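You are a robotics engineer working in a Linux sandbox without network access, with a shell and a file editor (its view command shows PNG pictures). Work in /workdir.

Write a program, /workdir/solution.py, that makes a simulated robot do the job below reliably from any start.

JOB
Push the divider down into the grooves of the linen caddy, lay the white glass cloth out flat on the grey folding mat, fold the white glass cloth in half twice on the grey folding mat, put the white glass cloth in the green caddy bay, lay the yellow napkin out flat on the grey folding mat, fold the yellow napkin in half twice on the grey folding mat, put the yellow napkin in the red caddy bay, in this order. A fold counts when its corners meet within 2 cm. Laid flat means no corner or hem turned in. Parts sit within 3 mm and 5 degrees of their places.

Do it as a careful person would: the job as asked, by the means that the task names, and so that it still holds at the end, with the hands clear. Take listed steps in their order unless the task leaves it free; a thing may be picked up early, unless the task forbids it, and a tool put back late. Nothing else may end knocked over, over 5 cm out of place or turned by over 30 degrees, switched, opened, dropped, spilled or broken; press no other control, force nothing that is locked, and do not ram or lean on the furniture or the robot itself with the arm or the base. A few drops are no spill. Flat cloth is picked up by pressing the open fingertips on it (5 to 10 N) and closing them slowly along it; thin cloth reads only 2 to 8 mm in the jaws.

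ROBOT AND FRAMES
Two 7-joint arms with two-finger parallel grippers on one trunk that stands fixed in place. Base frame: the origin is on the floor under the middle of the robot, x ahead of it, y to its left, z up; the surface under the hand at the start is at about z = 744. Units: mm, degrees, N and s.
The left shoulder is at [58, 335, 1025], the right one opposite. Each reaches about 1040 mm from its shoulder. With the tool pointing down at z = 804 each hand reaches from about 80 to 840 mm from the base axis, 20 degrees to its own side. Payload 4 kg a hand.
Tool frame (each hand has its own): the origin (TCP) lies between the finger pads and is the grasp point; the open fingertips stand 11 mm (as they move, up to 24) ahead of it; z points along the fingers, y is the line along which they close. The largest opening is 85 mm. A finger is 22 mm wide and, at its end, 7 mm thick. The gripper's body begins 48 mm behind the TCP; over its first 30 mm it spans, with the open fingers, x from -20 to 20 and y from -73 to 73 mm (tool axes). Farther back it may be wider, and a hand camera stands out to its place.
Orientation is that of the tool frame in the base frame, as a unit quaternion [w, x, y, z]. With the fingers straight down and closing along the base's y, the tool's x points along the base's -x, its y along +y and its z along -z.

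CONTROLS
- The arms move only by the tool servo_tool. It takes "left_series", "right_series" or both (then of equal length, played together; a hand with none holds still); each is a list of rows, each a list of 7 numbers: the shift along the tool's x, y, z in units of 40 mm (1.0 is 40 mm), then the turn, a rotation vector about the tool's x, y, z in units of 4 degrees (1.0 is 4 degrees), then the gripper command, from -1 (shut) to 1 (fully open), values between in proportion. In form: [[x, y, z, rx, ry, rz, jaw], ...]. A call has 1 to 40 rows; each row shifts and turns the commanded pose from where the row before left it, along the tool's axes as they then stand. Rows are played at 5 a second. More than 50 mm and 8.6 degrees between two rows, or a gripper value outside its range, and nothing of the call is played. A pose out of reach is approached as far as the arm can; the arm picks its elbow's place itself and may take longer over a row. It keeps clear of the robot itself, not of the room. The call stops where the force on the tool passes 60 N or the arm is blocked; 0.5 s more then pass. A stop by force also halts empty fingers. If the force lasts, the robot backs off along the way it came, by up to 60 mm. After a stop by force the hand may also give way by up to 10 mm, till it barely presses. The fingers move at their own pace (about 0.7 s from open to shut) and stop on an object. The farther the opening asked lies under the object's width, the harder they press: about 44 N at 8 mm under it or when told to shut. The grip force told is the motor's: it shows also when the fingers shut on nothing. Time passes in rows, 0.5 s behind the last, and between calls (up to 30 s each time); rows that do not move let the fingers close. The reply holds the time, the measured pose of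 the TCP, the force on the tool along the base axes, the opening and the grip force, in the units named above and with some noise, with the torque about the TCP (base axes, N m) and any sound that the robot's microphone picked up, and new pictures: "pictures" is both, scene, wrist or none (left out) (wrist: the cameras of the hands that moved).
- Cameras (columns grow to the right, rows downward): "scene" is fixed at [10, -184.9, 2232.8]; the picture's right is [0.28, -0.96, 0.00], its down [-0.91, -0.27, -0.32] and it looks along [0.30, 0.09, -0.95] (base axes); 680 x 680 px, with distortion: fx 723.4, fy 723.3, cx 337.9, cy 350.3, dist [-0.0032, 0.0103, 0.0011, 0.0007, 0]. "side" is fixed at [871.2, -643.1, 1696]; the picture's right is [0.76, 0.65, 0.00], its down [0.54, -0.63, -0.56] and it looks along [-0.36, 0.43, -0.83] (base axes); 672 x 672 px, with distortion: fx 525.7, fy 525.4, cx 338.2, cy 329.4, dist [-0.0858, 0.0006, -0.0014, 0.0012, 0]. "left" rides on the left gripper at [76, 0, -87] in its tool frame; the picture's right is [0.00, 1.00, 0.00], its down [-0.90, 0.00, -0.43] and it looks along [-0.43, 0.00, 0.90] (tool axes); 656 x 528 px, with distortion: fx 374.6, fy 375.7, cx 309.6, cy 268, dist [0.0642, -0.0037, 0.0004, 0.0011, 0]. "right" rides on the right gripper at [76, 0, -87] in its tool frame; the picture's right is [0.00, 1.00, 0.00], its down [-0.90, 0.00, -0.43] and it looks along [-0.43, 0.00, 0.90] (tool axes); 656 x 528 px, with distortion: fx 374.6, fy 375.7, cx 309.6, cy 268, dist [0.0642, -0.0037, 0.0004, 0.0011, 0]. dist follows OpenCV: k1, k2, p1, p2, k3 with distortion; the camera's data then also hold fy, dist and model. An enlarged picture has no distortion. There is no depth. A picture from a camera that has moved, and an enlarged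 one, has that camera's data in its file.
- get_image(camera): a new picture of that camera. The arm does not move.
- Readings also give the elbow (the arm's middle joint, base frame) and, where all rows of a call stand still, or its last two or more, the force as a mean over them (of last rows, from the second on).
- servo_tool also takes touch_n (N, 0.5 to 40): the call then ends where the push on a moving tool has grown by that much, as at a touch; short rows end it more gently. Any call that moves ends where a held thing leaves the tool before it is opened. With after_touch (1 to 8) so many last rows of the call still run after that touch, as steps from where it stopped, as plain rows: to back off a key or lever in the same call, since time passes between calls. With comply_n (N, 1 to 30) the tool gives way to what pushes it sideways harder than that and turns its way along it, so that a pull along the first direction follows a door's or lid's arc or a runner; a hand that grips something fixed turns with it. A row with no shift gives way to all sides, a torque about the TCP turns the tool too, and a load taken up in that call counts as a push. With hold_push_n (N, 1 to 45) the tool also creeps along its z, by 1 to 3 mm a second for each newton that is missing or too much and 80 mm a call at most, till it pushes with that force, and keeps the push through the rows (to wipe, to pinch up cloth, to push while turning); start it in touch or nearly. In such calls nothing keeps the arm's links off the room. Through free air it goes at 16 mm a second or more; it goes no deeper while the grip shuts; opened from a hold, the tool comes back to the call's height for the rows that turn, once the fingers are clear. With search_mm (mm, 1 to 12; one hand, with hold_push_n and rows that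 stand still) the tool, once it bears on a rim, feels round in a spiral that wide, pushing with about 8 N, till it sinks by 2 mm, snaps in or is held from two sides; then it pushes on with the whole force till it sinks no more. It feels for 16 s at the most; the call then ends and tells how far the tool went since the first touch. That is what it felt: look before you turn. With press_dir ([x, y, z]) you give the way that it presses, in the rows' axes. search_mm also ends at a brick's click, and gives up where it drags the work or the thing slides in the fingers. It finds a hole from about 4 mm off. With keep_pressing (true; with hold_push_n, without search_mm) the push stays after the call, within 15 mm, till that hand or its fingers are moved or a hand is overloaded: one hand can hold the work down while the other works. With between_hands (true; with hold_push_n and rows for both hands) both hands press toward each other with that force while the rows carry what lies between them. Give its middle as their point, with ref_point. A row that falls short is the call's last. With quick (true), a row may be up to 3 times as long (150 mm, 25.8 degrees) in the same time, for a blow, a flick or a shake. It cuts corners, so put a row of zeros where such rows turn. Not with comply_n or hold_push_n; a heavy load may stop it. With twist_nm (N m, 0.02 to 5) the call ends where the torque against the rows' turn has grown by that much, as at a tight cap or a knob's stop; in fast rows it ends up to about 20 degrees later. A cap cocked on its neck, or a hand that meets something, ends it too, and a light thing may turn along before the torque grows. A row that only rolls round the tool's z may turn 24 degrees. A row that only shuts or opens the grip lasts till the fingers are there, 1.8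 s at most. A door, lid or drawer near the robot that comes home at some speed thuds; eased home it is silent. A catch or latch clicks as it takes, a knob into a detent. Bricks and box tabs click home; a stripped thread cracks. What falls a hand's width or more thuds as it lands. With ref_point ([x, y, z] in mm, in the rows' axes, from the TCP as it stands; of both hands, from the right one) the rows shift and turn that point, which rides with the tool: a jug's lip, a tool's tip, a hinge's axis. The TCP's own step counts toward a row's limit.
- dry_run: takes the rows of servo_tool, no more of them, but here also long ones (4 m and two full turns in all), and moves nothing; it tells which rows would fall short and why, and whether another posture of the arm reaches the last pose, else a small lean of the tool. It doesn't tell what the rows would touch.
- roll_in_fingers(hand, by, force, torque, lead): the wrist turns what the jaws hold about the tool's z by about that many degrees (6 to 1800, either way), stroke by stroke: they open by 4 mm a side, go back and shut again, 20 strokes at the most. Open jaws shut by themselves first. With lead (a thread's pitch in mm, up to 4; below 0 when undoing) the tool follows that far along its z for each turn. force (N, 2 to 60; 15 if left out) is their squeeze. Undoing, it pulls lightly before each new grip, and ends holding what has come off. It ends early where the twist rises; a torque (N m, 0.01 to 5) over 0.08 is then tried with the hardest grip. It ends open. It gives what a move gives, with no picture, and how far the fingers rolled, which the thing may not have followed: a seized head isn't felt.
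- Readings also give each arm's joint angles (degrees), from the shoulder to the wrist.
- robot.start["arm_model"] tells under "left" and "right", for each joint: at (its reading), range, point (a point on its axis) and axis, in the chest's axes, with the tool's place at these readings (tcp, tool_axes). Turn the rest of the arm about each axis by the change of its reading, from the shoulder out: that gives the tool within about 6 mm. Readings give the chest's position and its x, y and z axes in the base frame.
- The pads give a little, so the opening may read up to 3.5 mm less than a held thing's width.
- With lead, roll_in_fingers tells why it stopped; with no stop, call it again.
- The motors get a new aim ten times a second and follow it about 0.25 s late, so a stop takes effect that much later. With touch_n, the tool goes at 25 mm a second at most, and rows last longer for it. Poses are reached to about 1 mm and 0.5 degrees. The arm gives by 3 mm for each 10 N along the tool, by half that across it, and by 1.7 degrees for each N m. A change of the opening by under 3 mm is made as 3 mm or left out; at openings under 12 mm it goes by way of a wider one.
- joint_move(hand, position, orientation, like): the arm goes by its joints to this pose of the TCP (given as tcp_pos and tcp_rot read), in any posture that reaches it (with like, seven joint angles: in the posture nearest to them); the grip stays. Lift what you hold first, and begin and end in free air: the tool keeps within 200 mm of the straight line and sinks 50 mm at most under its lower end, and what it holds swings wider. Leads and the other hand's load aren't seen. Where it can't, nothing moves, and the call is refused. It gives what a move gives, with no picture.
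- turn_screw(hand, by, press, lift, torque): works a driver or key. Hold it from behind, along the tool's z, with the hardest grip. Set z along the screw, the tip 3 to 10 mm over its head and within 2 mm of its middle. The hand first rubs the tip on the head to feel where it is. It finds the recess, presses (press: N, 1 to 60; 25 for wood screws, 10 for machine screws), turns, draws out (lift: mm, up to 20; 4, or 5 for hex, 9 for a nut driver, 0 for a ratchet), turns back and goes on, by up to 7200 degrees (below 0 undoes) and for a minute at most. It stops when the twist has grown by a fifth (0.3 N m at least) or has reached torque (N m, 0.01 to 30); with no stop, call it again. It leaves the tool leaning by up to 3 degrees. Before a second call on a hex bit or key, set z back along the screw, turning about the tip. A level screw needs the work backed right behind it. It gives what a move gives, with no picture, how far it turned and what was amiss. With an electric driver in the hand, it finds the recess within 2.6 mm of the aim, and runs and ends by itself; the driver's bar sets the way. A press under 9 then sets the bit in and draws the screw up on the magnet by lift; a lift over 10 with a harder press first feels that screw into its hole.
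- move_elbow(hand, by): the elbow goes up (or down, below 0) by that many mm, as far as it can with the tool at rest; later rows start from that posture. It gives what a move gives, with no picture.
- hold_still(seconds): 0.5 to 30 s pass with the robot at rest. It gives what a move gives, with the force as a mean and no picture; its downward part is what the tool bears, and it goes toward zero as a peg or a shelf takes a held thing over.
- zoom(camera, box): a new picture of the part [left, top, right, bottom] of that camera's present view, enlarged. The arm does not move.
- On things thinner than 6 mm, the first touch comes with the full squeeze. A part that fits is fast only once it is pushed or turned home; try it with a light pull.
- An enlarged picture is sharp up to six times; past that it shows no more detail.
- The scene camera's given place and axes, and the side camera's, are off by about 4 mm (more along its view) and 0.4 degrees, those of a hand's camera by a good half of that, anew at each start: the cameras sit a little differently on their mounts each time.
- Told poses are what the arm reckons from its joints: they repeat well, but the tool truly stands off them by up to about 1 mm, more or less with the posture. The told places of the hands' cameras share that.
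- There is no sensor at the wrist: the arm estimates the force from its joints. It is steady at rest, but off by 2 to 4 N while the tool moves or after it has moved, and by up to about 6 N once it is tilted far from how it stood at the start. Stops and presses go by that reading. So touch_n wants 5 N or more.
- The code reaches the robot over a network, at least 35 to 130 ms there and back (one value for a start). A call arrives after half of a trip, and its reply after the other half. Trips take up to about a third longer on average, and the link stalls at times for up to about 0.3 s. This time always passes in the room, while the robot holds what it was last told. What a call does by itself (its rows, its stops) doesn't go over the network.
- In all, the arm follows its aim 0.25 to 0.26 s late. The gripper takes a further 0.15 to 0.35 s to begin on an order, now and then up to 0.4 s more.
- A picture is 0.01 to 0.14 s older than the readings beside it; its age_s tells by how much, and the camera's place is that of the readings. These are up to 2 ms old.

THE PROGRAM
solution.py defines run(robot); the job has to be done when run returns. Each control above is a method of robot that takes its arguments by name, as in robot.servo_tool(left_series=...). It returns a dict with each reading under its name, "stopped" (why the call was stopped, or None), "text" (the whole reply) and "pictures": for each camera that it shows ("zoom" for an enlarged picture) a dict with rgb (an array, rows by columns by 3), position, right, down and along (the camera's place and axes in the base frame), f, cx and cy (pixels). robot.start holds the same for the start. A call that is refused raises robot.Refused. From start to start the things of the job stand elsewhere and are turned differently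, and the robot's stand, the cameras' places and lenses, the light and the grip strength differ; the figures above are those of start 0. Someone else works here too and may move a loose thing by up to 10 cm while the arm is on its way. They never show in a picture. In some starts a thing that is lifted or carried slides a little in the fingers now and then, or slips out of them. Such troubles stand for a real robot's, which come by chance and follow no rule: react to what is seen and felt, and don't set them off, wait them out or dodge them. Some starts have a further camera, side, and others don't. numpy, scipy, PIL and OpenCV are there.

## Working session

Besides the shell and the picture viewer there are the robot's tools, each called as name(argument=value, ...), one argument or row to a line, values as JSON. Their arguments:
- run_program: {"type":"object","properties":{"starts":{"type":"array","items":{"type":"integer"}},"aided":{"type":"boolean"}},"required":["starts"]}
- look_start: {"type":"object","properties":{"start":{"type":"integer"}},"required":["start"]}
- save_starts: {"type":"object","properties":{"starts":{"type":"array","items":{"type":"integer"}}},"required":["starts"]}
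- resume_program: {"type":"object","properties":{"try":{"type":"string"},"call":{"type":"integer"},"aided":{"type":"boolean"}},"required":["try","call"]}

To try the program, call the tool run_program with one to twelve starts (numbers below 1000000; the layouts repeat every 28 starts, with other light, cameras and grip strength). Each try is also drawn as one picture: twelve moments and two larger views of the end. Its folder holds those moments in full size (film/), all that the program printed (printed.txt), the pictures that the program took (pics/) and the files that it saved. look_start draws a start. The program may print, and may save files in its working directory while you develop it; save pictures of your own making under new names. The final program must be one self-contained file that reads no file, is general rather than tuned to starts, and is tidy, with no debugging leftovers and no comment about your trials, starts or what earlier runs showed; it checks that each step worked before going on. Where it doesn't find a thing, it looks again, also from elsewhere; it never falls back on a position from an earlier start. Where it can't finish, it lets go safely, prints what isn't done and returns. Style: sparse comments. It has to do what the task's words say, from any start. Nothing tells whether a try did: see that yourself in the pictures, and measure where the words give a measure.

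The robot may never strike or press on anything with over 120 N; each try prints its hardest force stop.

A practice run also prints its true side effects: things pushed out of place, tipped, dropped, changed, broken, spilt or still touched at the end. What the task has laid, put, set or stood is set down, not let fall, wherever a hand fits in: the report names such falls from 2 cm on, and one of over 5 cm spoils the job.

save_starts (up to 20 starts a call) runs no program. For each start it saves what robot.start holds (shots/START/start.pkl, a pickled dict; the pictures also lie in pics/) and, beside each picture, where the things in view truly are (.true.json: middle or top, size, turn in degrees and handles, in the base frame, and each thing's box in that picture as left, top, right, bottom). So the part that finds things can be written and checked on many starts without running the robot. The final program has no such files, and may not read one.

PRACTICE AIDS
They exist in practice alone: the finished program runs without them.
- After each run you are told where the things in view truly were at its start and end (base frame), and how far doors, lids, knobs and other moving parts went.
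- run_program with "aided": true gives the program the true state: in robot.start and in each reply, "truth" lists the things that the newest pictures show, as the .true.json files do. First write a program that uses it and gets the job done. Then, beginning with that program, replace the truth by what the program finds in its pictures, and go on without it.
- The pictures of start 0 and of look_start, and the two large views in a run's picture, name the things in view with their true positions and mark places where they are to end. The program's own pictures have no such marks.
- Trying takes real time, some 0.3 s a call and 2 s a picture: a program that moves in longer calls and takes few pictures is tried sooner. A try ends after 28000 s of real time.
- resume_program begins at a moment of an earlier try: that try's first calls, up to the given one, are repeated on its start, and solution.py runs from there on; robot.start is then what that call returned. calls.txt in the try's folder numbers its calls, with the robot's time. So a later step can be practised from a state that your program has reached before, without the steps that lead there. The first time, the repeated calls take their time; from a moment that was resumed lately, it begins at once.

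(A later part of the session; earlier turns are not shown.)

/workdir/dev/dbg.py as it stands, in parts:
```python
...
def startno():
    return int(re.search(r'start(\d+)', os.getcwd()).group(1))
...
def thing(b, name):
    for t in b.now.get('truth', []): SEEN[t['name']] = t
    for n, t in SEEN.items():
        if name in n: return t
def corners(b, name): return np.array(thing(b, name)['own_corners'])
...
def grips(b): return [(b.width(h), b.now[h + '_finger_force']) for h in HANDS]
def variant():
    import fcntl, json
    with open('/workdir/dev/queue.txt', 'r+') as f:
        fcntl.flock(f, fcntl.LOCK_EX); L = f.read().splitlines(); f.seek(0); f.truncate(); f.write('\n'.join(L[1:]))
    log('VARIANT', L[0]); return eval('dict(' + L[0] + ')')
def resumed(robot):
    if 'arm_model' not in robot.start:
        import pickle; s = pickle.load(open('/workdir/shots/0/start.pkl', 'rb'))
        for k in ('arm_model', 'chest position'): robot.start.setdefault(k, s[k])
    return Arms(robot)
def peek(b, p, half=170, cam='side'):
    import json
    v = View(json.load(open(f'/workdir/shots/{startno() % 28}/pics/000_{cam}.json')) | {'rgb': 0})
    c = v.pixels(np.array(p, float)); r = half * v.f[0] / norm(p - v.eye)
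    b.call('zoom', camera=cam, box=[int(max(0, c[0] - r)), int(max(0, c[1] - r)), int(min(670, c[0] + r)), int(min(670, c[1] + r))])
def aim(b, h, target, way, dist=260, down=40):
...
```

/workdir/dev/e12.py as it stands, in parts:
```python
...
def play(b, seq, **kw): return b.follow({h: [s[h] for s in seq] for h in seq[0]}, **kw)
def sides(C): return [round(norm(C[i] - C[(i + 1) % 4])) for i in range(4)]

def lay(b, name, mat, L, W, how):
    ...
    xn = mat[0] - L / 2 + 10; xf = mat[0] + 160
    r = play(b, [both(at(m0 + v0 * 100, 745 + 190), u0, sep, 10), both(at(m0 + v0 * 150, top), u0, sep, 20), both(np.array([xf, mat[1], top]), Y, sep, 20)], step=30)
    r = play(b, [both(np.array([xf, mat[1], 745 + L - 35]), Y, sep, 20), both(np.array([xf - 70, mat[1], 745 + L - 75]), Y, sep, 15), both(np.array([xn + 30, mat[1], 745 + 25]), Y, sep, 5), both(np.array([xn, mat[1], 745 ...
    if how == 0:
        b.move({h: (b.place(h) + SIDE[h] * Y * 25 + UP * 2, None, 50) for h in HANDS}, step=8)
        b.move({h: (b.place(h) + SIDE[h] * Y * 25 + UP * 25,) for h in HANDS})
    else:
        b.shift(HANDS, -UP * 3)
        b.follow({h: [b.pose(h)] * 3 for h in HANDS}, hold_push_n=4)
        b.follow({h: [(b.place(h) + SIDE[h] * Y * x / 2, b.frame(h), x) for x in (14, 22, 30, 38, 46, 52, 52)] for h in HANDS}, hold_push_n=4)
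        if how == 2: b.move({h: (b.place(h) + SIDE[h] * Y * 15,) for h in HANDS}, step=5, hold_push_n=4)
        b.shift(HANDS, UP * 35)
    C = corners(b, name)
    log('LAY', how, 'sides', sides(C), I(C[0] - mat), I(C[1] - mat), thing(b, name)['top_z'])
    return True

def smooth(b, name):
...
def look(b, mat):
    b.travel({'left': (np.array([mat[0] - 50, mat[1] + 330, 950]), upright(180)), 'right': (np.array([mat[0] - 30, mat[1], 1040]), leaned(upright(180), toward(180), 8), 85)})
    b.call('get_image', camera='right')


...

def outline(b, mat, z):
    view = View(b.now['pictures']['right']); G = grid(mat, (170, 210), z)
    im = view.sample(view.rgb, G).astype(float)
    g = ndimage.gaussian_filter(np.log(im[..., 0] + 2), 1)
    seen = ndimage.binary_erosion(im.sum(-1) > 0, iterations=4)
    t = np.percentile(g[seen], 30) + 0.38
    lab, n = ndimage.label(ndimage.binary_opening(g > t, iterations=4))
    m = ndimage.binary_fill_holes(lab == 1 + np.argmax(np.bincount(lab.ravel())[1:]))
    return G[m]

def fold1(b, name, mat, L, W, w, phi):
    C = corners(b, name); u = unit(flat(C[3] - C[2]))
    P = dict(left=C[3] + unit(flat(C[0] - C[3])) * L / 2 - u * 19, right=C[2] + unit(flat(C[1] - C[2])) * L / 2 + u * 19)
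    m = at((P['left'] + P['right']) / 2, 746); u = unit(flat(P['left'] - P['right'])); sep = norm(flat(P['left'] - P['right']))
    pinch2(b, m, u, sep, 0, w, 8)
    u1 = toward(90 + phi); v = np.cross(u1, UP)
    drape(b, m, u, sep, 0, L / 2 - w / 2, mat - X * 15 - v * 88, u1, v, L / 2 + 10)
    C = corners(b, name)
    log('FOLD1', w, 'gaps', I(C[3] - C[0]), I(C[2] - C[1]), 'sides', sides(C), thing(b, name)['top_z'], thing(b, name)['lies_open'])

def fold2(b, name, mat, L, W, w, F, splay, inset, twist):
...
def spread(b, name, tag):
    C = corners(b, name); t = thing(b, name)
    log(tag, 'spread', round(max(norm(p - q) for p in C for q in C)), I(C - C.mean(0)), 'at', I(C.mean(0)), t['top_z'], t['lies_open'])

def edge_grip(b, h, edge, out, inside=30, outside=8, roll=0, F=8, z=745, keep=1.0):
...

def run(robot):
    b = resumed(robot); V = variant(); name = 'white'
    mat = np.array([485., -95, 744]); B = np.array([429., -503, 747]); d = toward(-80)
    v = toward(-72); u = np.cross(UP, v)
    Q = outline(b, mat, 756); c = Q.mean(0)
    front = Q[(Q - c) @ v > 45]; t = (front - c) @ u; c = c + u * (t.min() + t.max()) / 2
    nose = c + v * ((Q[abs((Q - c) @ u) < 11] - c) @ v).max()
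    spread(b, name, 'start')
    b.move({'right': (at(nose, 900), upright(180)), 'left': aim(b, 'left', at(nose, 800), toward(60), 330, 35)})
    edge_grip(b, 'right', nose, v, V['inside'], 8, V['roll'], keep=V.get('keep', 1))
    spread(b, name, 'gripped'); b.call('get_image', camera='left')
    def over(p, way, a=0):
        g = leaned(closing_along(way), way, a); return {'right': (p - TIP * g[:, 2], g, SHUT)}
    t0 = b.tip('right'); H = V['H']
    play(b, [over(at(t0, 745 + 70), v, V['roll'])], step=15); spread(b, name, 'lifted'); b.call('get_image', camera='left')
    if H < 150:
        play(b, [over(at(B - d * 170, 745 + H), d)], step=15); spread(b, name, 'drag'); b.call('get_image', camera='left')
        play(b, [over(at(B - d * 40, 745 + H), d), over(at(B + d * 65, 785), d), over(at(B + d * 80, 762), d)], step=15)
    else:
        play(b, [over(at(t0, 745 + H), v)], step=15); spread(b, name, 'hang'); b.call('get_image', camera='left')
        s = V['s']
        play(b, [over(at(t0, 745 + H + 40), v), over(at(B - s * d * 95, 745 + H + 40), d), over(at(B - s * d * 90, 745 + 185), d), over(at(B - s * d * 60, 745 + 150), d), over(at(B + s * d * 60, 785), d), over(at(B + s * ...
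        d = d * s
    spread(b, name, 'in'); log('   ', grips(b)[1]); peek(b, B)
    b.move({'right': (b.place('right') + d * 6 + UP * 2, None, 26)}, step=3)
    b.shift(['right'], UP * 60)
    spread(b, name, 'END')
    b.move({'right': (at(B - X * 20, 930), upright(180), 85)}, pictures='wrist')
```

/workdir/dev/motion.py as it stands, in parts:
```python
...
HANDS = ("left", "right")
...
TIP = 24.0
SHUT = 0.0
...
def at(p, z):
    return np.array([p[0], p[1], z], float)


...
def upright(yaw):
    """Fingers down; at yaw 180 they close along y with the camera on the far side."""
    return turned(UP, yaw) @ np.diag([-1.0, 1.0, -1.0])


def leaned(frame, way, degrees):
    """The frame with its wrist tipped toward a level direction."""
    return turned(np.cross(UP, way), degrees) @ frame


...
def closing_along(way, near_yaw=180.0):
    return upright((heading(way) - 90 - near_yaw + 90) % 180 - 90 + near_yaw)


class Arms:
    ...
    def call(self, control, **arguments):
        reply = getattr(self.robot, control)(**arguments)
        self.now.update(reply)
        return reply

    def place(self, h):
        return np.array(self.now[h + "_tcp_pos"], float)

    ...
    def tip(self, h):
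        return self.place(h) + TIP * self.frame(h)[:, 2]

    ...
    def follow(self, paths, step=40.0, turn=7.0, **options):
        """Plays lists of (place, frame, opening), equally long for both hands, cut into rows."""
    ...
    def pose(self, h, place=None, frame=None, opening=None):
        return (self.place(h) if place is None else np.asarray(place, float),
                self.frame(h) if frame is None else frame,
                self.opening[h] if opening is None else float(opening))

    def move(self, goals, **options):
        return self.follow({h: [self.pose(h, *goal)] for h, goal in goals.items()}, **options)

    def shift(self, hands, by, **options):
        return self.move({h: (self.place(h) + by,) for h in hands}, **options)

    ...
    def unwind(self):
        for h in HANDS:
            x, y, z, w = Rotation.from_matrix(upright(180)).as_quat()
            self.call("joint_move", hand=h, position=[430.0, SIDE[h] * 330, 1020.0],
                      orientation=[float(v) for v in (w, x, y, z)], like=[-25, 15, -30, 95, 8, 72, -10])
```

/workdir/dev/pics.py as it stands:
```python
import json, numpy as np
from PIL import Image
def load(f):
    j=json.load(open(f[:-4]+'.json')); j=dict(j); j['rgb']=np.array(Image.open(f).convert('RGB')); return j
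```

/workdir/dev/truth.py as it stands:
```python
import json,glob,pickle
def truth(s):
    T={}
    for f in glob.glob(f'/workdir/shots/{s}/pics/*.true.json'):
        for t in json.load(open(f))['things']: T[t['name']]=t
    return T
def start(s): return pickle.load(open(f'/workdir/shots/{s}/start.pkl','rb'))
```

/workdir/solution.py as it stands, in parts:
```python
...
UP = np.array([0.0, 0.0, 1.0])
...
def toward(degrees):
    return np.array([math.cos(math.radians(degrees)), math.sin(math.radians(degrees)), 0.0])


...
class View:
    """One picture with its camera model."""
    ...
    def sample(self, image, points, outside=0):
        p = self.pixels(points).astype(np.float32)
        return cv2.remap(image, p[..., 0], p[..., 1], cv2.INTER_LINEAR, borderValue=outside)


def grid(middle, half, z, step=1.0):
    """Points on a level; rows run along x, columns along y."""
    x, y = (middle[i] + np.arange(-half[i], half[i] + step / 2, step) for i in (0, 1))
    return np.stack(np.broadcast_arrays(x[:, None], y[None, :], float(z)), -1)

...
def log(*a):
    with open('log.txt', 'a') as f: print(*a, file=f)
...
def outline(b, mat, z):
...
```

View /workdir/pics/m.png

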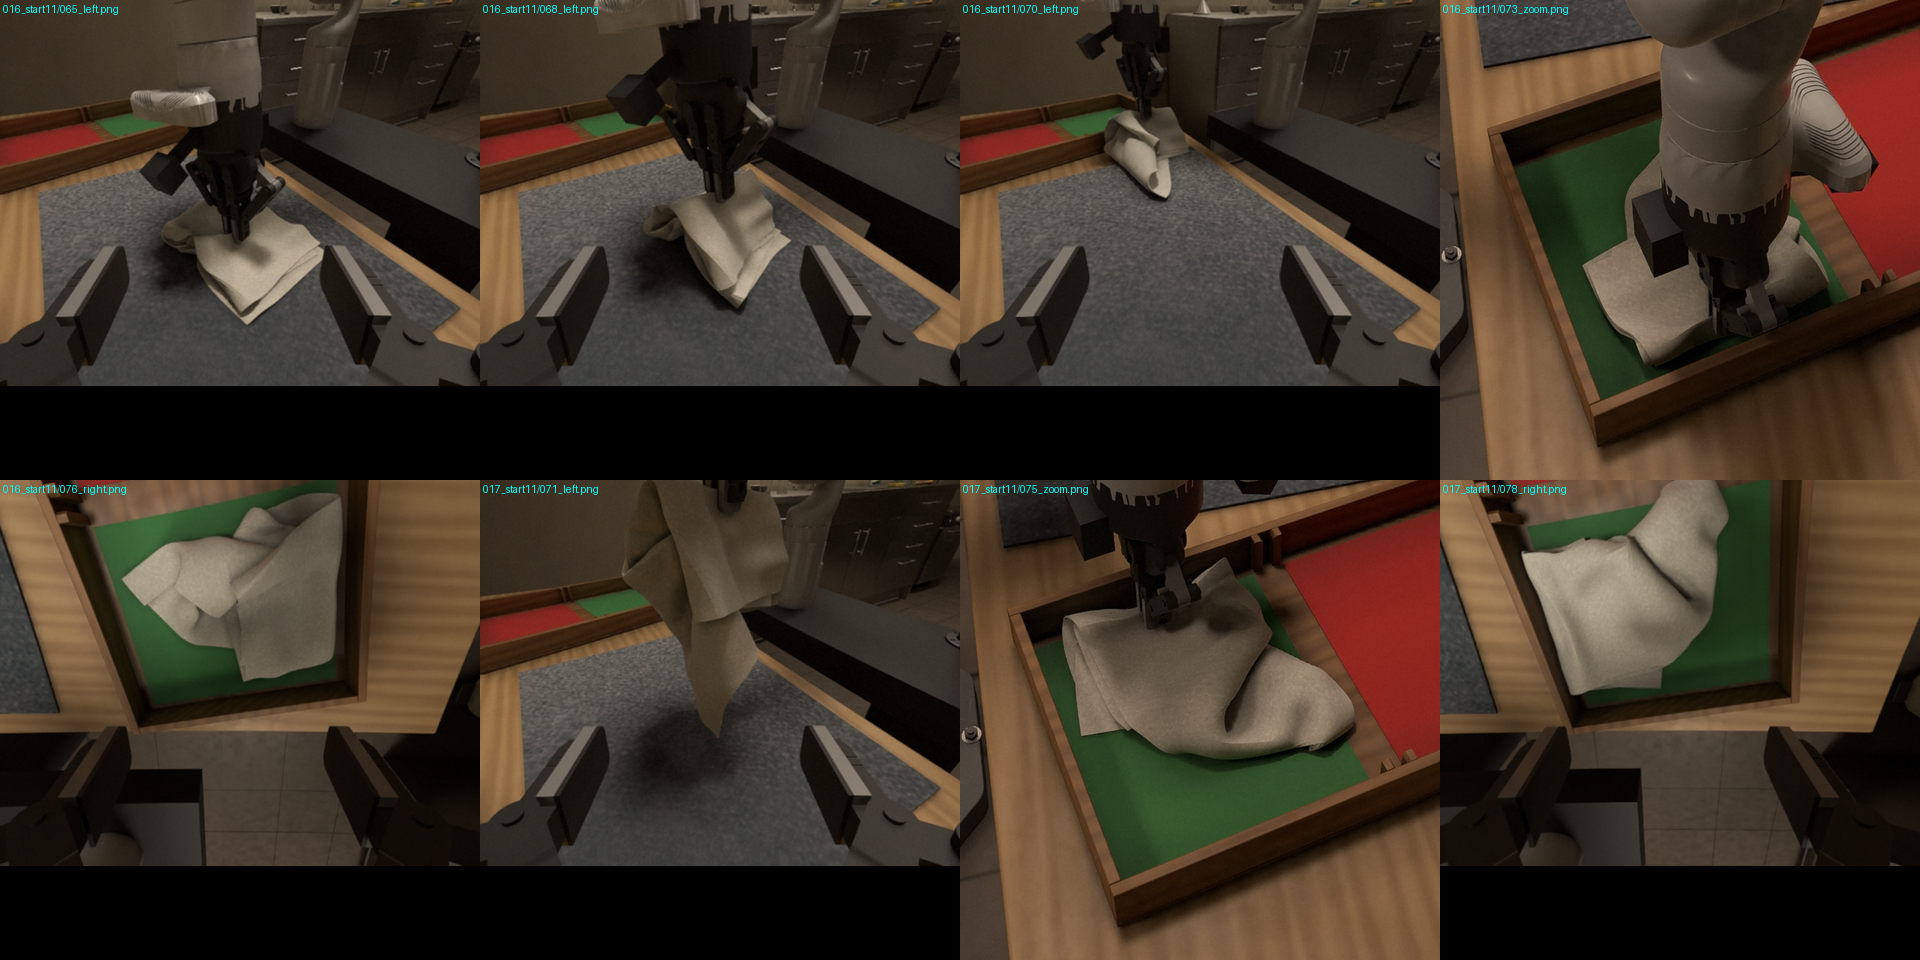

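```bash
cd /workdir; which gcc g++ cc clang rustc go 2>/dev/null; cat > /tmp/t.py <<'EOF'
import sys; sys.path.insert(0,'/workdir/dev')
exec(open('/workdir/solution.py').read())
from pics import load
from PIL import Image
class B: pass
b=B(); b.now={'pictures':{'right':load('/workdir/runs/016_start11/pics/057_right.png')}}
mat = np.array([485., -95, 744]); v = toward(-72); u = np.cross(UP, v)
Q = outline(b, mat, 756); c = Q.mean(0); print(c,len(Q), (Q@v).min(),(Q@v).max(), c@v)
view = View(b.now['pictures']['right']); G = grid(mat, (170, 210), 756)
im = view.sample(view.rgb, G)
m=np.zeros(im.shape[:2],bool); ij=np.round(Q[:,:2]-G[0,0,:2]).astype(int); m[ij[:,0],ij[:,1]]=1
im2=im.copy(); im2[m,2]=0
Image.fromarray(np.hstack([im,im2])[::-1,::-1]).save('/workdir/pics/m.png')
EOF
python3 /tmp/t.py
```

```text
[441.07516793 -47.42968967 756.        ] 18013 105.75277373890387 292.0367683300633 181.40803811362622
```

View /workdir/pics/m.png

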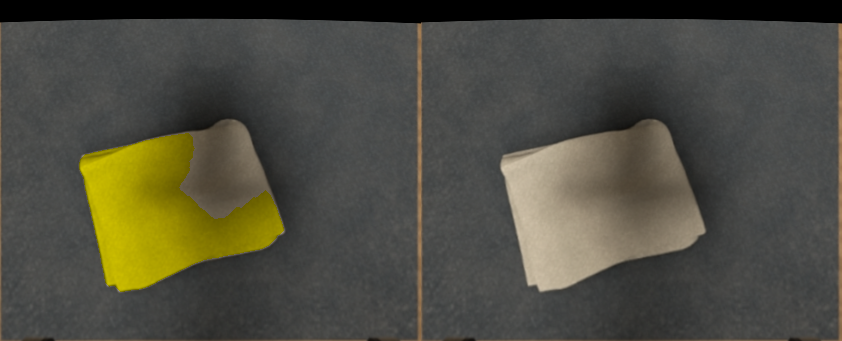

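```bash
cd /workdir; cat > /tmp/t.py <<'EOF'
import sys,glob; sys.path.insert(0,'/workdir/dev')
exec(open('/workdir/solution.py').read())
from pics import load
from PIL import Image
mat = np.array([485., -95, 744])
out=[]
fs=[f for f in sorted(glob.glob('/workdir/runs/01[345]_start*/pics/*_right.png')) if '/000_' not in f]
for f in fs:
    p=load(f)
    if abs(p['position'][2]-1135)>25: continue
    view=View(p); G = grid(mat, (165, 205), 750)
    im=view.sample(view.rgb,G).astype(np.float32); seen=ndimage.binary_erosion(im.sum(-1)>0,iterations=4)
    L=np.log(cv2.GaussianBlur(im,(0,0),2)+4); ch=L[...,0]-L[...,2]; g=L[...,1]
    dark=seen&(g<np.percentile(g[seen],35)); br=seen&(g>np.percentile(g[seen],93))
    print(f[14:], np.round([np.median(ch[dark]),np.percentile(ch[dark],99),np.median(ch[br]),np.median(g[dark]),np.median(g[br])],2))
    c=np.clip((ch-np.median(ch[dark]))*400+80,0,255)
    out.append(np.hstack([im,np.dstack([c]*3)])[::-2,::-2].astype(np.uint8))
out=out[:20]
while len(out)%4: out.append(out[0]*0)
Image.fromarray(np.vstack([np.hstack(out[i:i+4]) for i in range(0,len(out),4)])).save('/workdir/pics/m.png')
EOF
python3 /tmp/t.py
```

```text
013_start11/pics/037_right.png [-0.    0.08  0.2   4.14  5.16]
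013_start11/pics/054_right.png [-0.    0.09  0.2   4.19  5.17]
013_start123/pics/038_right.png [-0.09  0.03  0.12  4.08  5.09]
013_start123/pics/055_right.png [-0.09  0.02  0.12  4.14  5.13]
013_start151/pics/038_right.png [0.01 0.13 0.22 4.04 5.06]
013_start151/pics/055_right.png [0.01 0.14 0.22 4.03 5.05]
013_start39/pics/037_right.png [0.01 0.36 0.21 4.22 5.24]
013_start39/pics/054_right.png [0.01 0.4  0.21 4.33 5.31]
013_start67/pics/038_right.png [0.21 0.48 0.4  4.21 5.22]
013_start67/pics/055_right.png [0.22 0.42 0.4  4.15 5.15]
013_start95/pics/038_right.png [0.21 0.45 0.39 3.87 4.92]
013_start95/pics/055_right.png [0.21 0.48 0.39 3.9  4.93]
014_start11/pics/038_right.png [-0.    0.08  0.2   4.27  5.27]
014_start11/pics/056_right.png [-0.    0.21  0.21  4.16  5.13]
014_start123/pics/038_right.png [-0.09  0.04  0.12  4.08  5.09]
014_start123/pics/056_right.png [-0.1   0.19  0.13  4.04  5.07]
014_start151/pics/038_right.png [0.01 0.13 0.22 4.04 5.06]
014_start151/pics/057_right.png [0.01 0.4  0.22 3.97 5.  ]
014_start39/pics/037_right.png [0.01 0.38 0.21 4.23 5.24]
014_start39/pics/055_right.png [0.01 0.44 0.22 4.25 5.29]
014_start67/pics/038_right.png [0.21 0.42 0.4  4.21 5.21]
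014_start67/pics/056_right.png [0.22 0.57 0.41 4.12 5.16]
014_start95/pics/038_right.png [0.21 0.53 0.39 3.87 4.92]
014_start95/pics/057_right.png [0.21 0.59 0.4  3.82 4.88]
015_start11/pics/037_right.png [-0.    0.11  0.2   4.14  5.16]
015_start11/pics/056_right.png [-0.    0.33  0.22  4.17  5.1 ]
015_start123/pics/038_right.png [-0.09  0.09  0.12  4.07  5.09]
015_start123/pics/057_right.png [-0.1   0.16  0.14  4.07  4.91]
015_start151/pics/038_right.png [0.01 0.18 0.22 4.03 5.06]
015_start151/pics/056_right.png [0.02 0.22 0.22 3.93 5.  ]
015_start39/pics/038_right.png [0.01 0.31 0.21 4.35 5.36]
015_start39/pics/056_right.png [0.01 0.43 0.21 4.18 5.2 ]
015_start67/pics/038_right.png [0.22 0.48 0.4  4.2  5.21]
015_start67/pics/056_right.png [0.22 0.56 0.41 4.13 5.15]
015_start95/pics/038_right.png [0.21 0.48 0.39 3.86 4.92]
015_start95/pics/056_right.png [0.2  0.58 0.41 3.96 4.83]
```

View /workdir/pics/m.png

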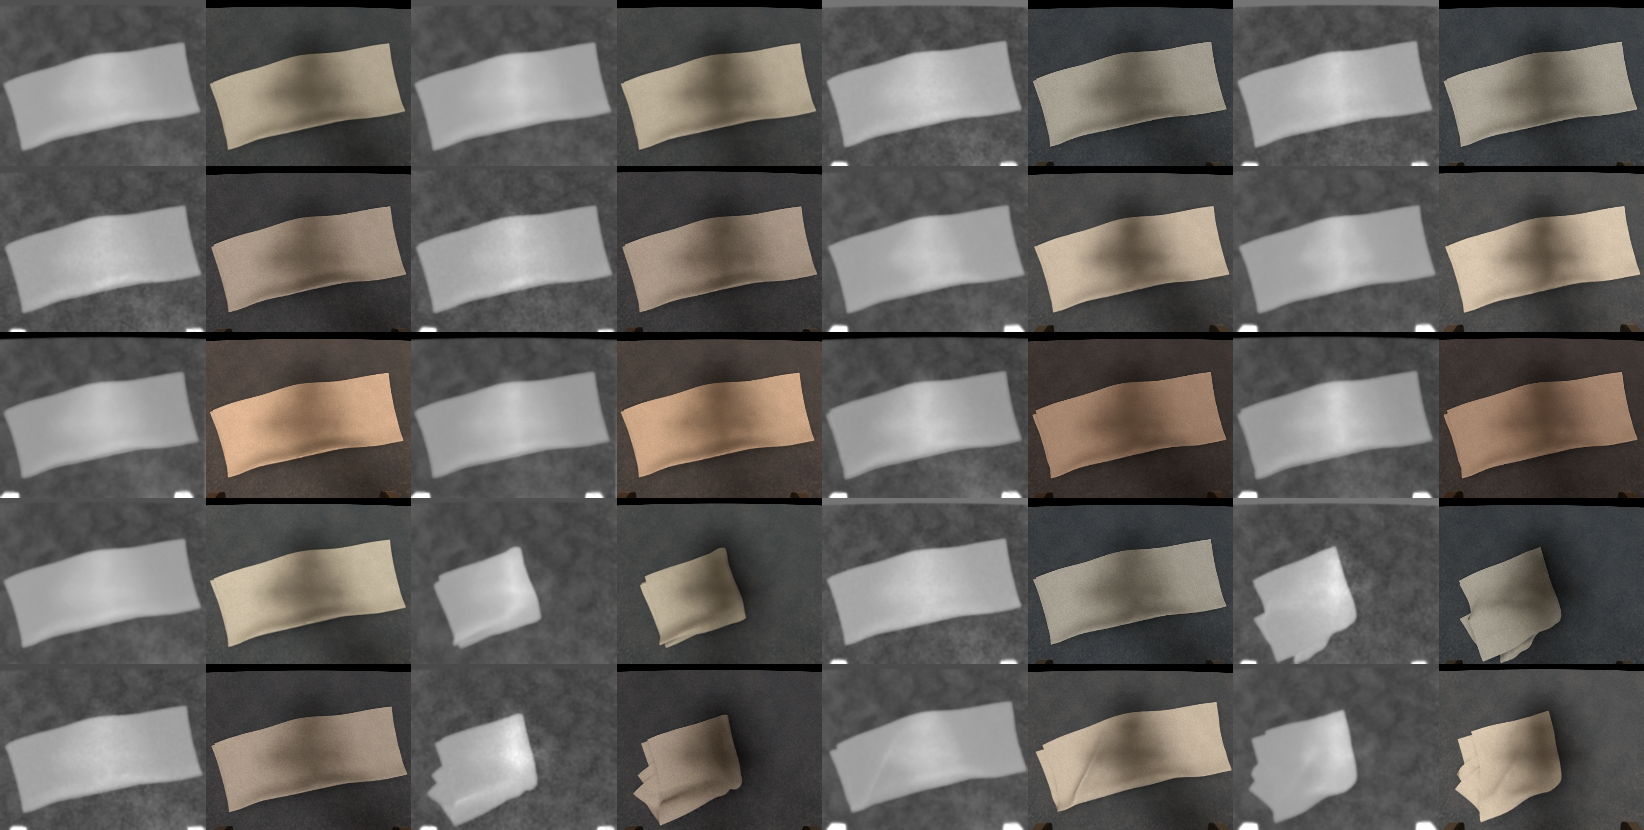

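```bash
cd /workdir; grep -h -E "strip|FOLD2|edge beyond" runs/014*/log.txt runs/015*/log.txt | cut -c1-130; python3 - <<'EOF'
import sys; sys.path.insert(0,'/workdir/dev')
exec(open('/workdir/solution.py').read())
from pics import load
from PIL import Image
from truth import *
# rest shapes from the start pictures of layout 11
out=[]
for s,cam in ((11,'left'),(11,'side'),(5,'side'),(9,'side')):
    view=View(start(s)['pictures'][cam]); T=truth(s); c=(np.array(T['white glass cloth']['centre'])+T['yellow napkin']['centre'])/2
    out.append(view.sample(view.rgb,grid(c,(330,240),741))[::-1,::-1])
Image.fromarray(np.hstack(out)).save('/workdir/pics/m.png')
EOF
```

```text
  strip 145 [472, -91, 750]
FOLD2 50 10 3 gaps [[11, 6, 1], [0, 0, 0], [14, 4, -1], [28, -4, 3]] 28 772.0 0.28
  strip 144 [473, -89, 750]
FOLD2 50 10 8 gaps [[40, 64, -3], [0, 0, 0], [110, 64, -3], [118, 65, -2]] 135 777.0 0.33
  strip 146 [470, -90, 750]
FOLD2 70 10 8 gaps [[-37, 9, 0], [0, 0, 0], [64, -7, 0], [72, -20, 1]] 113 783.0 0.32
  strip 148 [476, -91, 750]
FOLD2 70 10 3 gaps [[-32, 9, -10], [0, 0, 0], [69, 3, -10], [84, -25, -9]] 121 778.0 0.33
  strip 144 [474, -88, 750]
FOLD2 50 10 3 gaps [[-60, 61, 0], [0, 0, 0], [85, 72, 0], [65, 62, 2]] 145 782.0 0.34
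  strip 144 [476, -88, 750]
FOLD2 70 10 8 gaps [[-64, 20, -9], [0, 0, 0], [43, -1, -9], [31, -7, -7]] 109 787.0 0.31
  edge beyond corners 14
  strip 110 [456, -95, 750]
FOLD2 48 10 4 13 0 gaps(a,b,z) [[1, 8, 0], [-15, 4, 0], [10, -2, 0], [4, -10, 2]] 26 775.0 0.27
  edge beyond corners 15
  strip 100 [467, -90, 750]
FOLD2 48 10 4 23 -14 gaps(a,b,z) [[-22, -12, 3], [-6, 0, -2], [14, -10, 0], [13, 22, -2]] 49 785.0 0.3
  edge beyond corners 13
  strip 90 [467, -95, 750]
FOLD2 48 10 4 34 -14 gaps(a,b,z) [[-13, 64, -5], [-18, 42, -5], [15, -99, -5], [16, -7, 15]] 166 783.0 0.37
  edge beyond corners 13
  strip 101 [466, -97, 750]
FOLD2 48 10 4 23 0 gaps(a,b,z) [[4, 36, -2], [-27, 46, 6], [-6, -24, -4], [29, -58, -2]] 118 780.0 0.29
  edge beyond corners 9
  strip 87 [472, -95, 750]
FOLD2 48 10 4 34 0 gaps(a,b,z) [[-14, 60, -2], [-22, 42, -2], [15, -27, 0], [21, -75, 4]] 140 788.0 0.31
  edge beyond corners 12
  strip 110 [466, -92, 750]
FOLD2 48 10 4 13 -14 gaps(a,b,z) [[-19, 5, 3], [-6, -19, -1], [12, -2, -1], [13, 16, -1]] 39 787.0 0.31
```

View /workdir/pics/m.png

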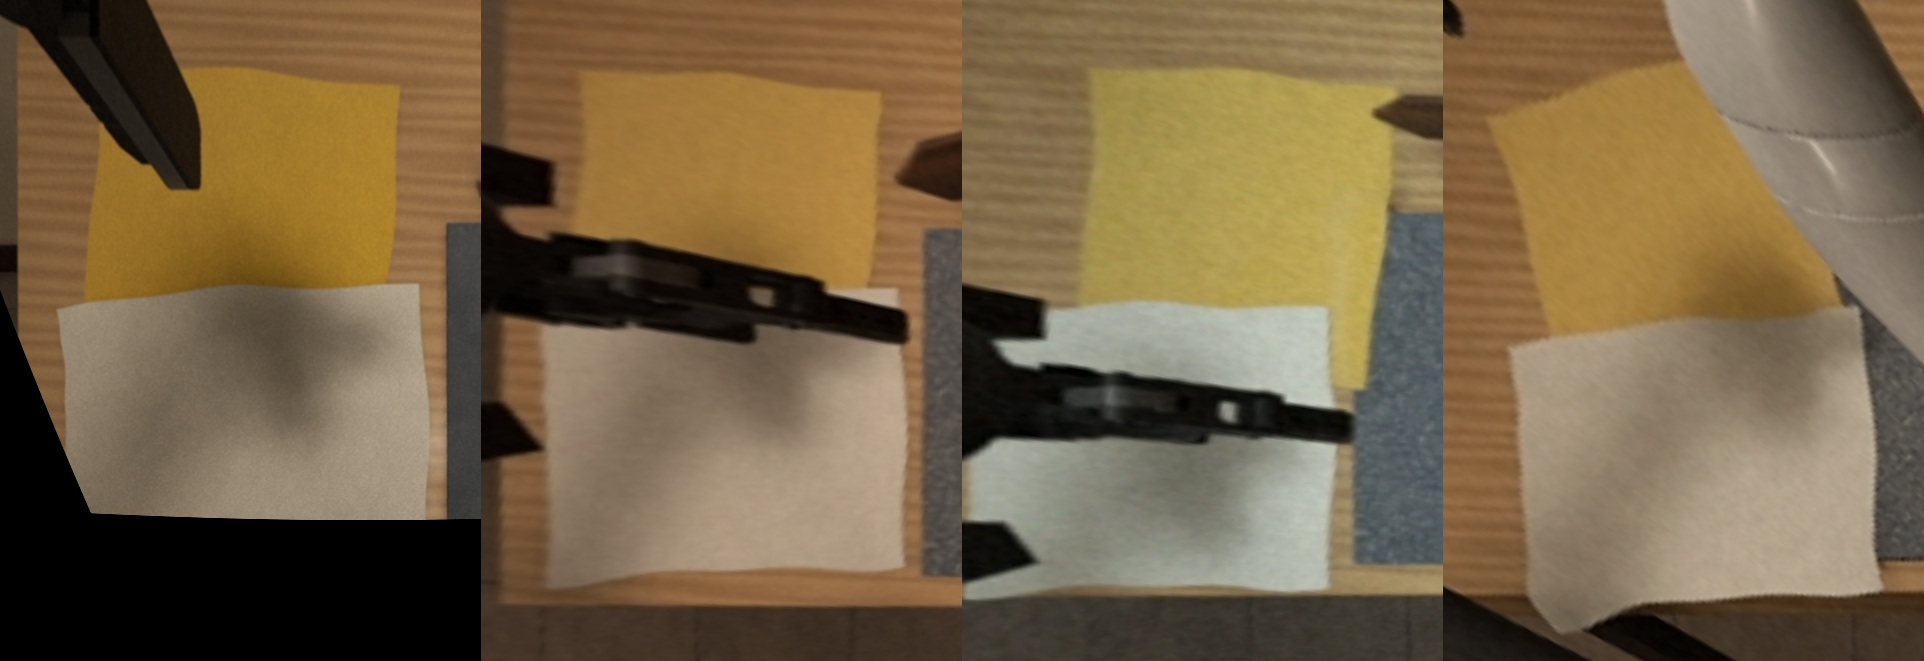

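```bash
cd /workdir
python3 - <<'EOF'
s=open('/workdir/dev/e12.py').read()
a=s.index('def outline'); b=s.index('def fold1')
s=s[:a]+'''def outline(b, mat, z):
    view = View(b.now['pictures']['right']); G = grid(mat, (170, 210), z)
    im = view.sample(view.rgb, G).astype(np.float32)
    seen = ndimage.binary_erosion(im.sum(-1) > 0, iterations=4)
    L = np.log(cv2.GaussianBlur(im, (0, 0), 1.5) + 4); s = L[..., 0] - L[..., 2] + 0.12 * L[..., 1]
    lo, hi = np.percentile(s[seen], [12, 93])
    lab, n = ndimage.label(ndimage.binary_opening(seen & (s > (lo + hi) / 2), iterations=2))
    m = ndimage.binary_fill_holes(lab == 1 + np.argmax(np.bincount(lab.ravel())[1:]))
    return G[m]

'''+s[b:]
s=s.replace("b.follow({h: [b.pose(h)] * 3 for h in HANDS}, hold_push_n=4)","b.follow({h: [b.pose(h)] * 4 for h in HANDS}, hold_push_n=8)").replace("hold_push_n=4","hold_push_n=8")
s=s[:s.index('def run(robot)')]+'''
def carry(b, name, mat, v, kind, inside, roll, H):
    B = np.array(thing(b, 'green')['top']); d = toward(thing(b, 'linen')['yaw']); d = d * np.sign(d @ v)
    u = np.cross(UP, v); Q = outline(b, mat, 752); c = Q.mean(0)
    spread(b, name, 'start')
    out = v if kind == 'S' else -v
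    front = Q[(Q - c) @ out > 45]; t = (front - c) @ u
    off = t.min() + 35 if kind == 'K' else (t.min() + t.max()) / 2
    mid = c + u * off
    edge = mid + out * ((Q[abs((Q - mid) @ u) < 11] - mid) @ out).max()
    b.move({'right': (at(edge, 900), upright(180)), 'left': aim(b, 'left', at(edge, 820), toward(60), 340, 30)})
    edge_grip(b, 'right', edge, out, inside, 8, roll)
    spread(b, name, 'gripped'); peek(b, edge)
    def over(p, way, a=0):
        g = leaned(closing_along(way), way, a); return {'right': (p - TIP * g[:, 2], g, SHUT)}
    t0 = b.tip('right'); d = d * np.sign(d @ out); B = B + np.cross(UP, d) * ((mid - c) @ np.cross(UP, out))
    if H < 150:
        play(b, [over(at(t0 + out * 25, 745 + H), out, roll), over(at(B - d * 170, 745 + H), d)], step=15); spread(b, name, 'drag'); b.call('get_image', camera='left')
        play(b, [over(at(B - d * 40, 745 + H), d), over(at(B + d * 60, 785), d), over(at(B + d * 72, 762), d)], step=15)
    else:
        play(b, [over(at(t0 - out * 10, 745 + 80), out), over(at(t0 - out * 70, 745 + 170), out), over(at(t0 - out * 90, 745 + H), out)], step=20); spread(b, name, 'hang'); b.call('get_image', camera='left')
        play(b, [over(at(B - d * 92, 745 + H + 15), d), over(at(B - d * 88, 745 + 185), d), over(at(B - d * 55, 745 + 150), d), over(at(B + d * 55, 785), d), over(at(B + d * 72, 762), d)], step=18)
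    spread(b, name, 'in'); log('   ', grips(b)[1]); peek(b, B)
    b.move({'right': (b.place('right') + d * 4 + UP * 2, None, 26)}, step=3)
    b.shift(['right'], UP * 60)
    spread(b, name, 'END %s %d %d %d' % (kind, inside, roll, H))
    b.move({'right': (at(B - X * 20, 960), upright(180), 85)}, pictures='wrist')

def run(robot):
    b = Arms(robot); k = startno() // 28 % 6
    mat = np.array(thing(b, 'mat')['top'])
    b.unwind()
    if not lay(b, 'white', mat, 280, 360, [1, 2, 0][k % 3]): return
    b.call('get_image', camera='left')
    if sides(corners(b, 'white'))[0] < 356: smooth(b, 'white'); b.call('get_image', camera='left')
    fold1(b, 'white', mat, 280, 360, 46, 18)
    look(b, mat)
    v = fold2(b, 'white', mat, 280, 360, 48, 10, 5, [10, 12][k // 3], 0)
    look(b, mat)
    carry(b, 'white', mat, v, *[('S', 30, 8, 65), ('S', 30, 8, 240), ('S', 48, 0, 240), ('H', 35, 8, 240), ('K', 35, 8, 250), ('H', 50, 0, 240)][k])
'''
open('/workdir/dev/e13.py','w').write(s)
EOF
cat dev/motion.py dev/view.py dev/dbg.py dev/e13.py > solution.py; python3 -m py_compile solution.py
```

```text
(no output)
```

run_program(
  starts=[11,39,67,95,123,151],
  aided=true,
)

```text
start 11: the program ran to its end; ended at 153 s after 61 calls; force stops 0; side effects: none; picture: runs/018_start11/film.png
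truly, at the start (base frame, mm): linen caddy middle [528.0, -486.0, 761.0], turned -80.0 degrees; divider middle [715.0, -19.0, 781.0], turned -75.0 degrees; white glass cloth middle [453.0, 321.0, 741.0], its own corners [[297.0, 499.0, 741.0], [320.0, 139.0, 741.0], [600.0, 148.0, 741.0], [576.0, 509.0, 741.0]], 100% lying open; grey folding mat top [485.0, -95.0, 744.0], turned -90.0 degrees; green caddy bay top [429.0, -503.0, 747.0], turned -80.0 degrees; yellow napkin middle [661.0, 326.0, 740.0], its own corners [[515.0, 493.0, 741.0], [495.0, 192.0, 741.0], [798.0, 166.0, 741.0], [817.0, 468.0, 742.0]], 100% lying open; red caddy bay top [626.0, -469.0, 747.0], turned -80.0 degrees; slotted rest middle [715.0, -19.0, 752.0], turned -75.0 degrees
truly, at the end (base frame, mm): linen caddy middle [528.0, -486.0, 761.0], turned -80.0 degrees; divider middle [715.0, -19.0, 781.0], turned -75.0 degrees; white glass cloth middle [432.0, -494.0, 751.0], its own corners [[342.0, -430.0, 748.0], [358.0, -426.0, 748.0], [362.0, -408.0, 749.0], [370.0, -406.0, 751.0]], 28% lying open; grey folding mat top [485.0, -95.0, 744.0], turned -90.0 degrees; green caddy bay top [429.0, -503.0, 747.0], turned -80.0 degrees; yellow napkin middle [661.0, 326.0, 740.0], its own corners [[515.0, 493.0, 741.0], [495.0, 191.0, 741.0], [798.0, 166.0, 741.0], [817.0, 468.0, 742.0]], 100% lying open; red caddy bay top [626.0, -469.0, 747.0], turned -80.0 degrees; slotted rest middle [715.0, -19.0, 752.0], turned -75.0 degrees

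start 39: the program ran to its end; ended at 149 s after 56 calls; force stops 0; side effects: none; picture: runs/018_start39/film.png
truly, at the start (base frame, mm): linen caddy middle [528.0, -486.0, 761.0], turned -80.0 degrees; divider middle [715.0, -19.0, 781.0], turned -75.0 degrees; white glass cloth middle [453.0, 321.0, 741.0], its own corners [[297.0, 499.0, 741.0], [320.0, 139.0, 741.0], [600.0, 148.0, 741.0], [576.0, 509.0, 741.0]], 100% lying open; grey folding mat top [485.0, -95.0, 744.0], turned -90.0 degrees; green caddy bay top [429.0, -503.0, 747.0], turned -80.0 degrees; yellow napkin middle [661.0, 326.0, 740.0], its own corners [[515.0, 493.0, 741.0], [495.0, 192.0, 741.0], [798.0, 166.0, 741.0], [817.0, 468.0, 742.0]], 100% lying open; red caddy bay top [626.0, -469.0, 747.0], turned -80.0 degrees; slotted rest middle [715.0, -19.0, 752.0], turned -75.0 degrees
truly, at the end (base frame, mm): linen caddy middle [528.0, -486.0, 761.0], turned -80.0 degrees; divider middle [715.0, -19.0, 781.0], turned -75.0 degrees; white glass cloth middle [431.0, -510.0, 755.0], its own corners [[363.0, -429.0, 750.0], [364.0, -459.0, 748.0], [338.0, -437.0, 748.0], [358.0, -430.0, 749.0]], 28% lying open; grey folding mat top [485.0, -95.0, 744.0], turned -90.0 degrees; green caddy bay top [429.0, -503.0, 747.0], turned -80.0 degrees; yellow napkin middle [661.0, 326.0, 740.0], its own corners [[515.0, 493.0, 741.0], [495.0, 191.0, 741.0], [798.0, 166.0, 741.0], [817.0, 468.0, 742.0]], 100% lying open; red caddy bay top [626.0, -469.0, 747.0], turned -80.0 degrees; slotted rest middle [715.0, -19.0, 752.0], turned -75.0 degrees

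start 67: the program ran to its end; ended at 151 s after 59 calls; force stops 0; side effects: none; picture: runs/018_start67/film.png
truly, at the start (base frame, mm): linen caddy middle [528.0, -486.0, 761.0], turned -80.0 degrees; divider middle [715.0, -19.0, 781.0], turned -75.0 degrees; white glass cloth middle [453.0, 321.0, 741.0], its own corners [[297.0, 499.0, 741.0], [320.0, 139.0, 741.0], [600.0, 148.0, 741.0], [576.0, 509.0, 741.0]], 100% lying open; grey folding mat top [485.0, -95.0, 744.0], turned -90.0 degrees; green caddy bay top [429.0, -503.0, 747.0], turned -80.0 degrees; yellow napkin middle [661.0, 326.0, 740.0], its own corners [[515.0, 493.0, 741.0], [495.0, 192.0, 741.0], [798.0, 166.0, 741.0], [817.0, 468.0, 742.0]], 100% lying open; red caddy bay top [626.0, -469.0, 747.0], turned -80.0 degrees; slotted rest middle [715.0, -19.0, 752.0], turned -75.0 degrees
truly, at the end (base frame, mm): linen caddy middle [528.0, -486.0, 761.0], turned -80.0 degrees; divider middle [715.0, -19.0, 781.0], turned -75.0 degrees; white glass cloth middle [431.0, -532.0, 755.0], its own corners [[339.0, -468.0, 748.0], [375.0, -473.0, 748.0], [354.0, -450.0, 748.0], [350.0, -467.0, 748.0]], 27% lying open; grey folding mat top [485.0, -95.0, 744.0], turned -90.0 degrees; green caddy bay top [429.0, -503.0, 747.0], turned -80.0 degrees; yellow napkin middle [660.0, 326.0, 740.0], its own corners [[515.0, 493.0, 741.0], [495.0, 191.0, 741.0], [798.0, 166.0, 741.0], [817.0, 468.0, 742.0]], 100% lying open; red caddy bay top [626.0, -469.0, 747.0], turned -80.0 degrees; slotted rest middle [715.0, -19.0, 752.0], turned -75.0 degrees

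start 95: the program ran to its end; ended at 150 s after 56 calls; force stops 0; side effects: none; picture: runs/018_start95/film.png
truly, at the start (base frame, mm): linen caddy middle [528.0, -486.0, 761.0], turned -80.0 degrees; divider middle [715.0, -19.0, 781.0], turned -75.0 degrees; white glass cloth middle [453.0, 321.0, 741.0], its own corners [[297.0, 499.0, 741.0], [320.0, 139.0, 741.0], [600.0, 148.0, 741.0], [576.0, 509.0, 741.0]], 100% lying open; grey folding mat top [485.0, -95.0, 744.0], turned -90.0 degrees; green caddy bay top [429.0, -503.0, 747.0], turned -80.0 degrees; yellow napkin middle [661.0, 326.0, 740.0], its own corners [[515.0, 493.0, 741.0], [495.0, 192.0, 741.0], [798.0, 166.0, 741.0], [817.0, 468.0, 742.0]], 100% lying open; red caddy bay top [626.0, -469.0, 747.0], turned -80.0 degrees; slotted rest middle [715.0, -19.0, 752.0], turned -75.0 degrees
truly, at the end (base frame, mm): linen caddy middle [528.0, -486.0, 761.0], turned -80.0 degrees; divider middle [715.0, -19.0, 781.0], turned -75.0 degrees; white glass cloth middle [452.0, -516.0, 752.0], its own corners [[344.0, -420.0, 748.0], [404.0, -471.0, 748.0], [411.0, -464.0, 749.0], [353.0, -423.0, 748.0]], 33% lying open; grey folding mat top [485.0, -95.0, 744.0], turned -90.0 degrees; green caddy bay top [429.0, -503.0, 747.0], turned -80.0 degrees; yellow napkin middle [661.0, 326.0, 740.0], its own corners [[515.0, 493.0, 741.0], [495.0, 191.0, 741.0], [798.0, 166.0, 741.0], [817.0, 468.0, 742.0]], 100% lying open; red caddy bay top [626.0, -469.0, 747.0], turned -80.0 degrees; slotted rest middle [715.0, -19.0, 752.0], turned -75.0 degrees

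start 123: the program ran to its end; ended at 149 s after 57 calls; force stops 0; side effects: none; picture: runs/018_start123/film.png
truly, at the start (base frame, mm): linen caddy middle [528.0, -486.0, 761.0], turned -80.0 degrees; divider middle [715.0, -19.0, 781.0], turned -75.0 degrees; white glass cloth middle [453.0, 321.0, 741.0], its own corners [[297.0, 499.0, 741.0], [320.0, 139.0, 741.0], [600.0, 148.0, 741.0], [576.0, 509.0, 741.0]], 100% lying open; grey folding mat top [485.0, -95.0, 744.0], turned -90.0 degrees; green caddy bay top [429.0, -503.0, 747.0], turned -80.0 degrees; yellow napkin middle [661.0, 326.0, 740.0], its own corners [[515.0, 493.0, 741.0], [495.0, 192.0, 741.0], [798.0, 166.0, 741.0], [817.0, 468.0, 742.0]], 100% lying open; red caddy bay top [626.0, -469.0, 747.0], turned -80.0 degrees; leaflet middle [864.0, -378.0, 873.0], turned -91.0 degrees; slotted rest middle [715.0, -19.0, 752.0], turned -75.0 degrees
truly, at the end (base frame, mm): linen caddy middle [528.0, -486.0, 761.0], turned -80.0 degrees; divider middle [715.0, -19.0, 781.0], turned -75.0 degrees; white glass cloth middle [426.0, -520.0, 757.0], its own corners [[329.0, -433.0, 749.0], [334.0, -504.0, 764.0], [440.0, -391.0, 748.0], [410.0, -593.0, 749.0]], 32% lying open; grey folding mat top [485.0, -95.0, 744.0], turned -90.0 degrees; green caddy bay top [429.0, -503.0, 747.0], turned -80.0 degrees; yellow napkin middle [661.0, 326.0, 740.0], its own corners [[515.0, 493.0, 741.0], [495.0, 191.0, 741.0], [798.0, 166.0, 741.0], [817.0, 468.0, 742.0]], 100% lying open; red caddy bay top [626.0, -469.0, 747.0], turned -80.0 degrees; slotted rest middle [715.0, -19.0, 752.0], turned -75.0 degrees

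start 151: the program ran to its end; ended at 152 s after 60 calls; force stops 0; side effects: none; picture: runs/018_start151/film.png
truly, at the start (base frame, mm): linen caddy middle [528.0, -486.0, 761.0], turned -80.0 degrees; divider middle [715.0, -19.0, 781.0], turned -75.0 degrees; white glass cloth middle [453.0, 321.0, 741.0], its own corners [[297.0, 499.0, 741.0], [320.0, 139.0, 741.0], [600.0, 148.0, 741.0], [576.0, 509.0, 741.0]], 100% lying open; grey folding mat top [485.0, -95.0, 744.0], turned -90.0 degrees; green caddy bay top [429.0, -503.0, 747.0], turned -80.0 degrees; yellow napkin middle [661.0, 326.0, 740.0], its own corners [[515.0, 493.0, 741.0], [495.0, 192.0, 741.0], [798.0, 166.0, 741.0], [817.0, 468.0, 742.0]], 100% lying open; red caddy bay top [626.0, -469.0, 747.0], turned -80.0 degrees; slotted rest middle [715.0, -19.0, 752.0], turned -75.0 degrees; leaflet middle [864.0, -378.0, 873.0], turned -91.0 degrees
truly, at the end (base frame, mm): linen caddy middle [528.0, -486.0, 761.0], turned -80.0 degrees; divider middle [715.0, -19.0, 781.0], turned -75.0 degrees; white glass cloth middle [433.0, -486.0, 759.0], its own corners [[343.0, -408.0, 748.0], [519.0, -503.0, 748.0], [380.0, -400.0, 747.0], [386.0, -399.0, 747.0]], 27% lying open; grey folding mat top [485.0, -95.0, 744.0], turned -90.0 degrees; green caddy bay top [429.0, -503.0, 747.0], turned -80.0 degrees; yellow napkin middle [661.0, 326.0, 740.0], its own corners [[515.0, 493.0, 741.0], [495.0, 191.0, 741.0], [798.0, 166.0, 741.0], [817.0, 468.0, 742.0]], 100% lying open; red caddy bay top [626.0, -469.0, 747.0], turned -80.0 degrees; slotted rest middle [715.0, -19.0, 752.0], turned -75.0 degrees
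```

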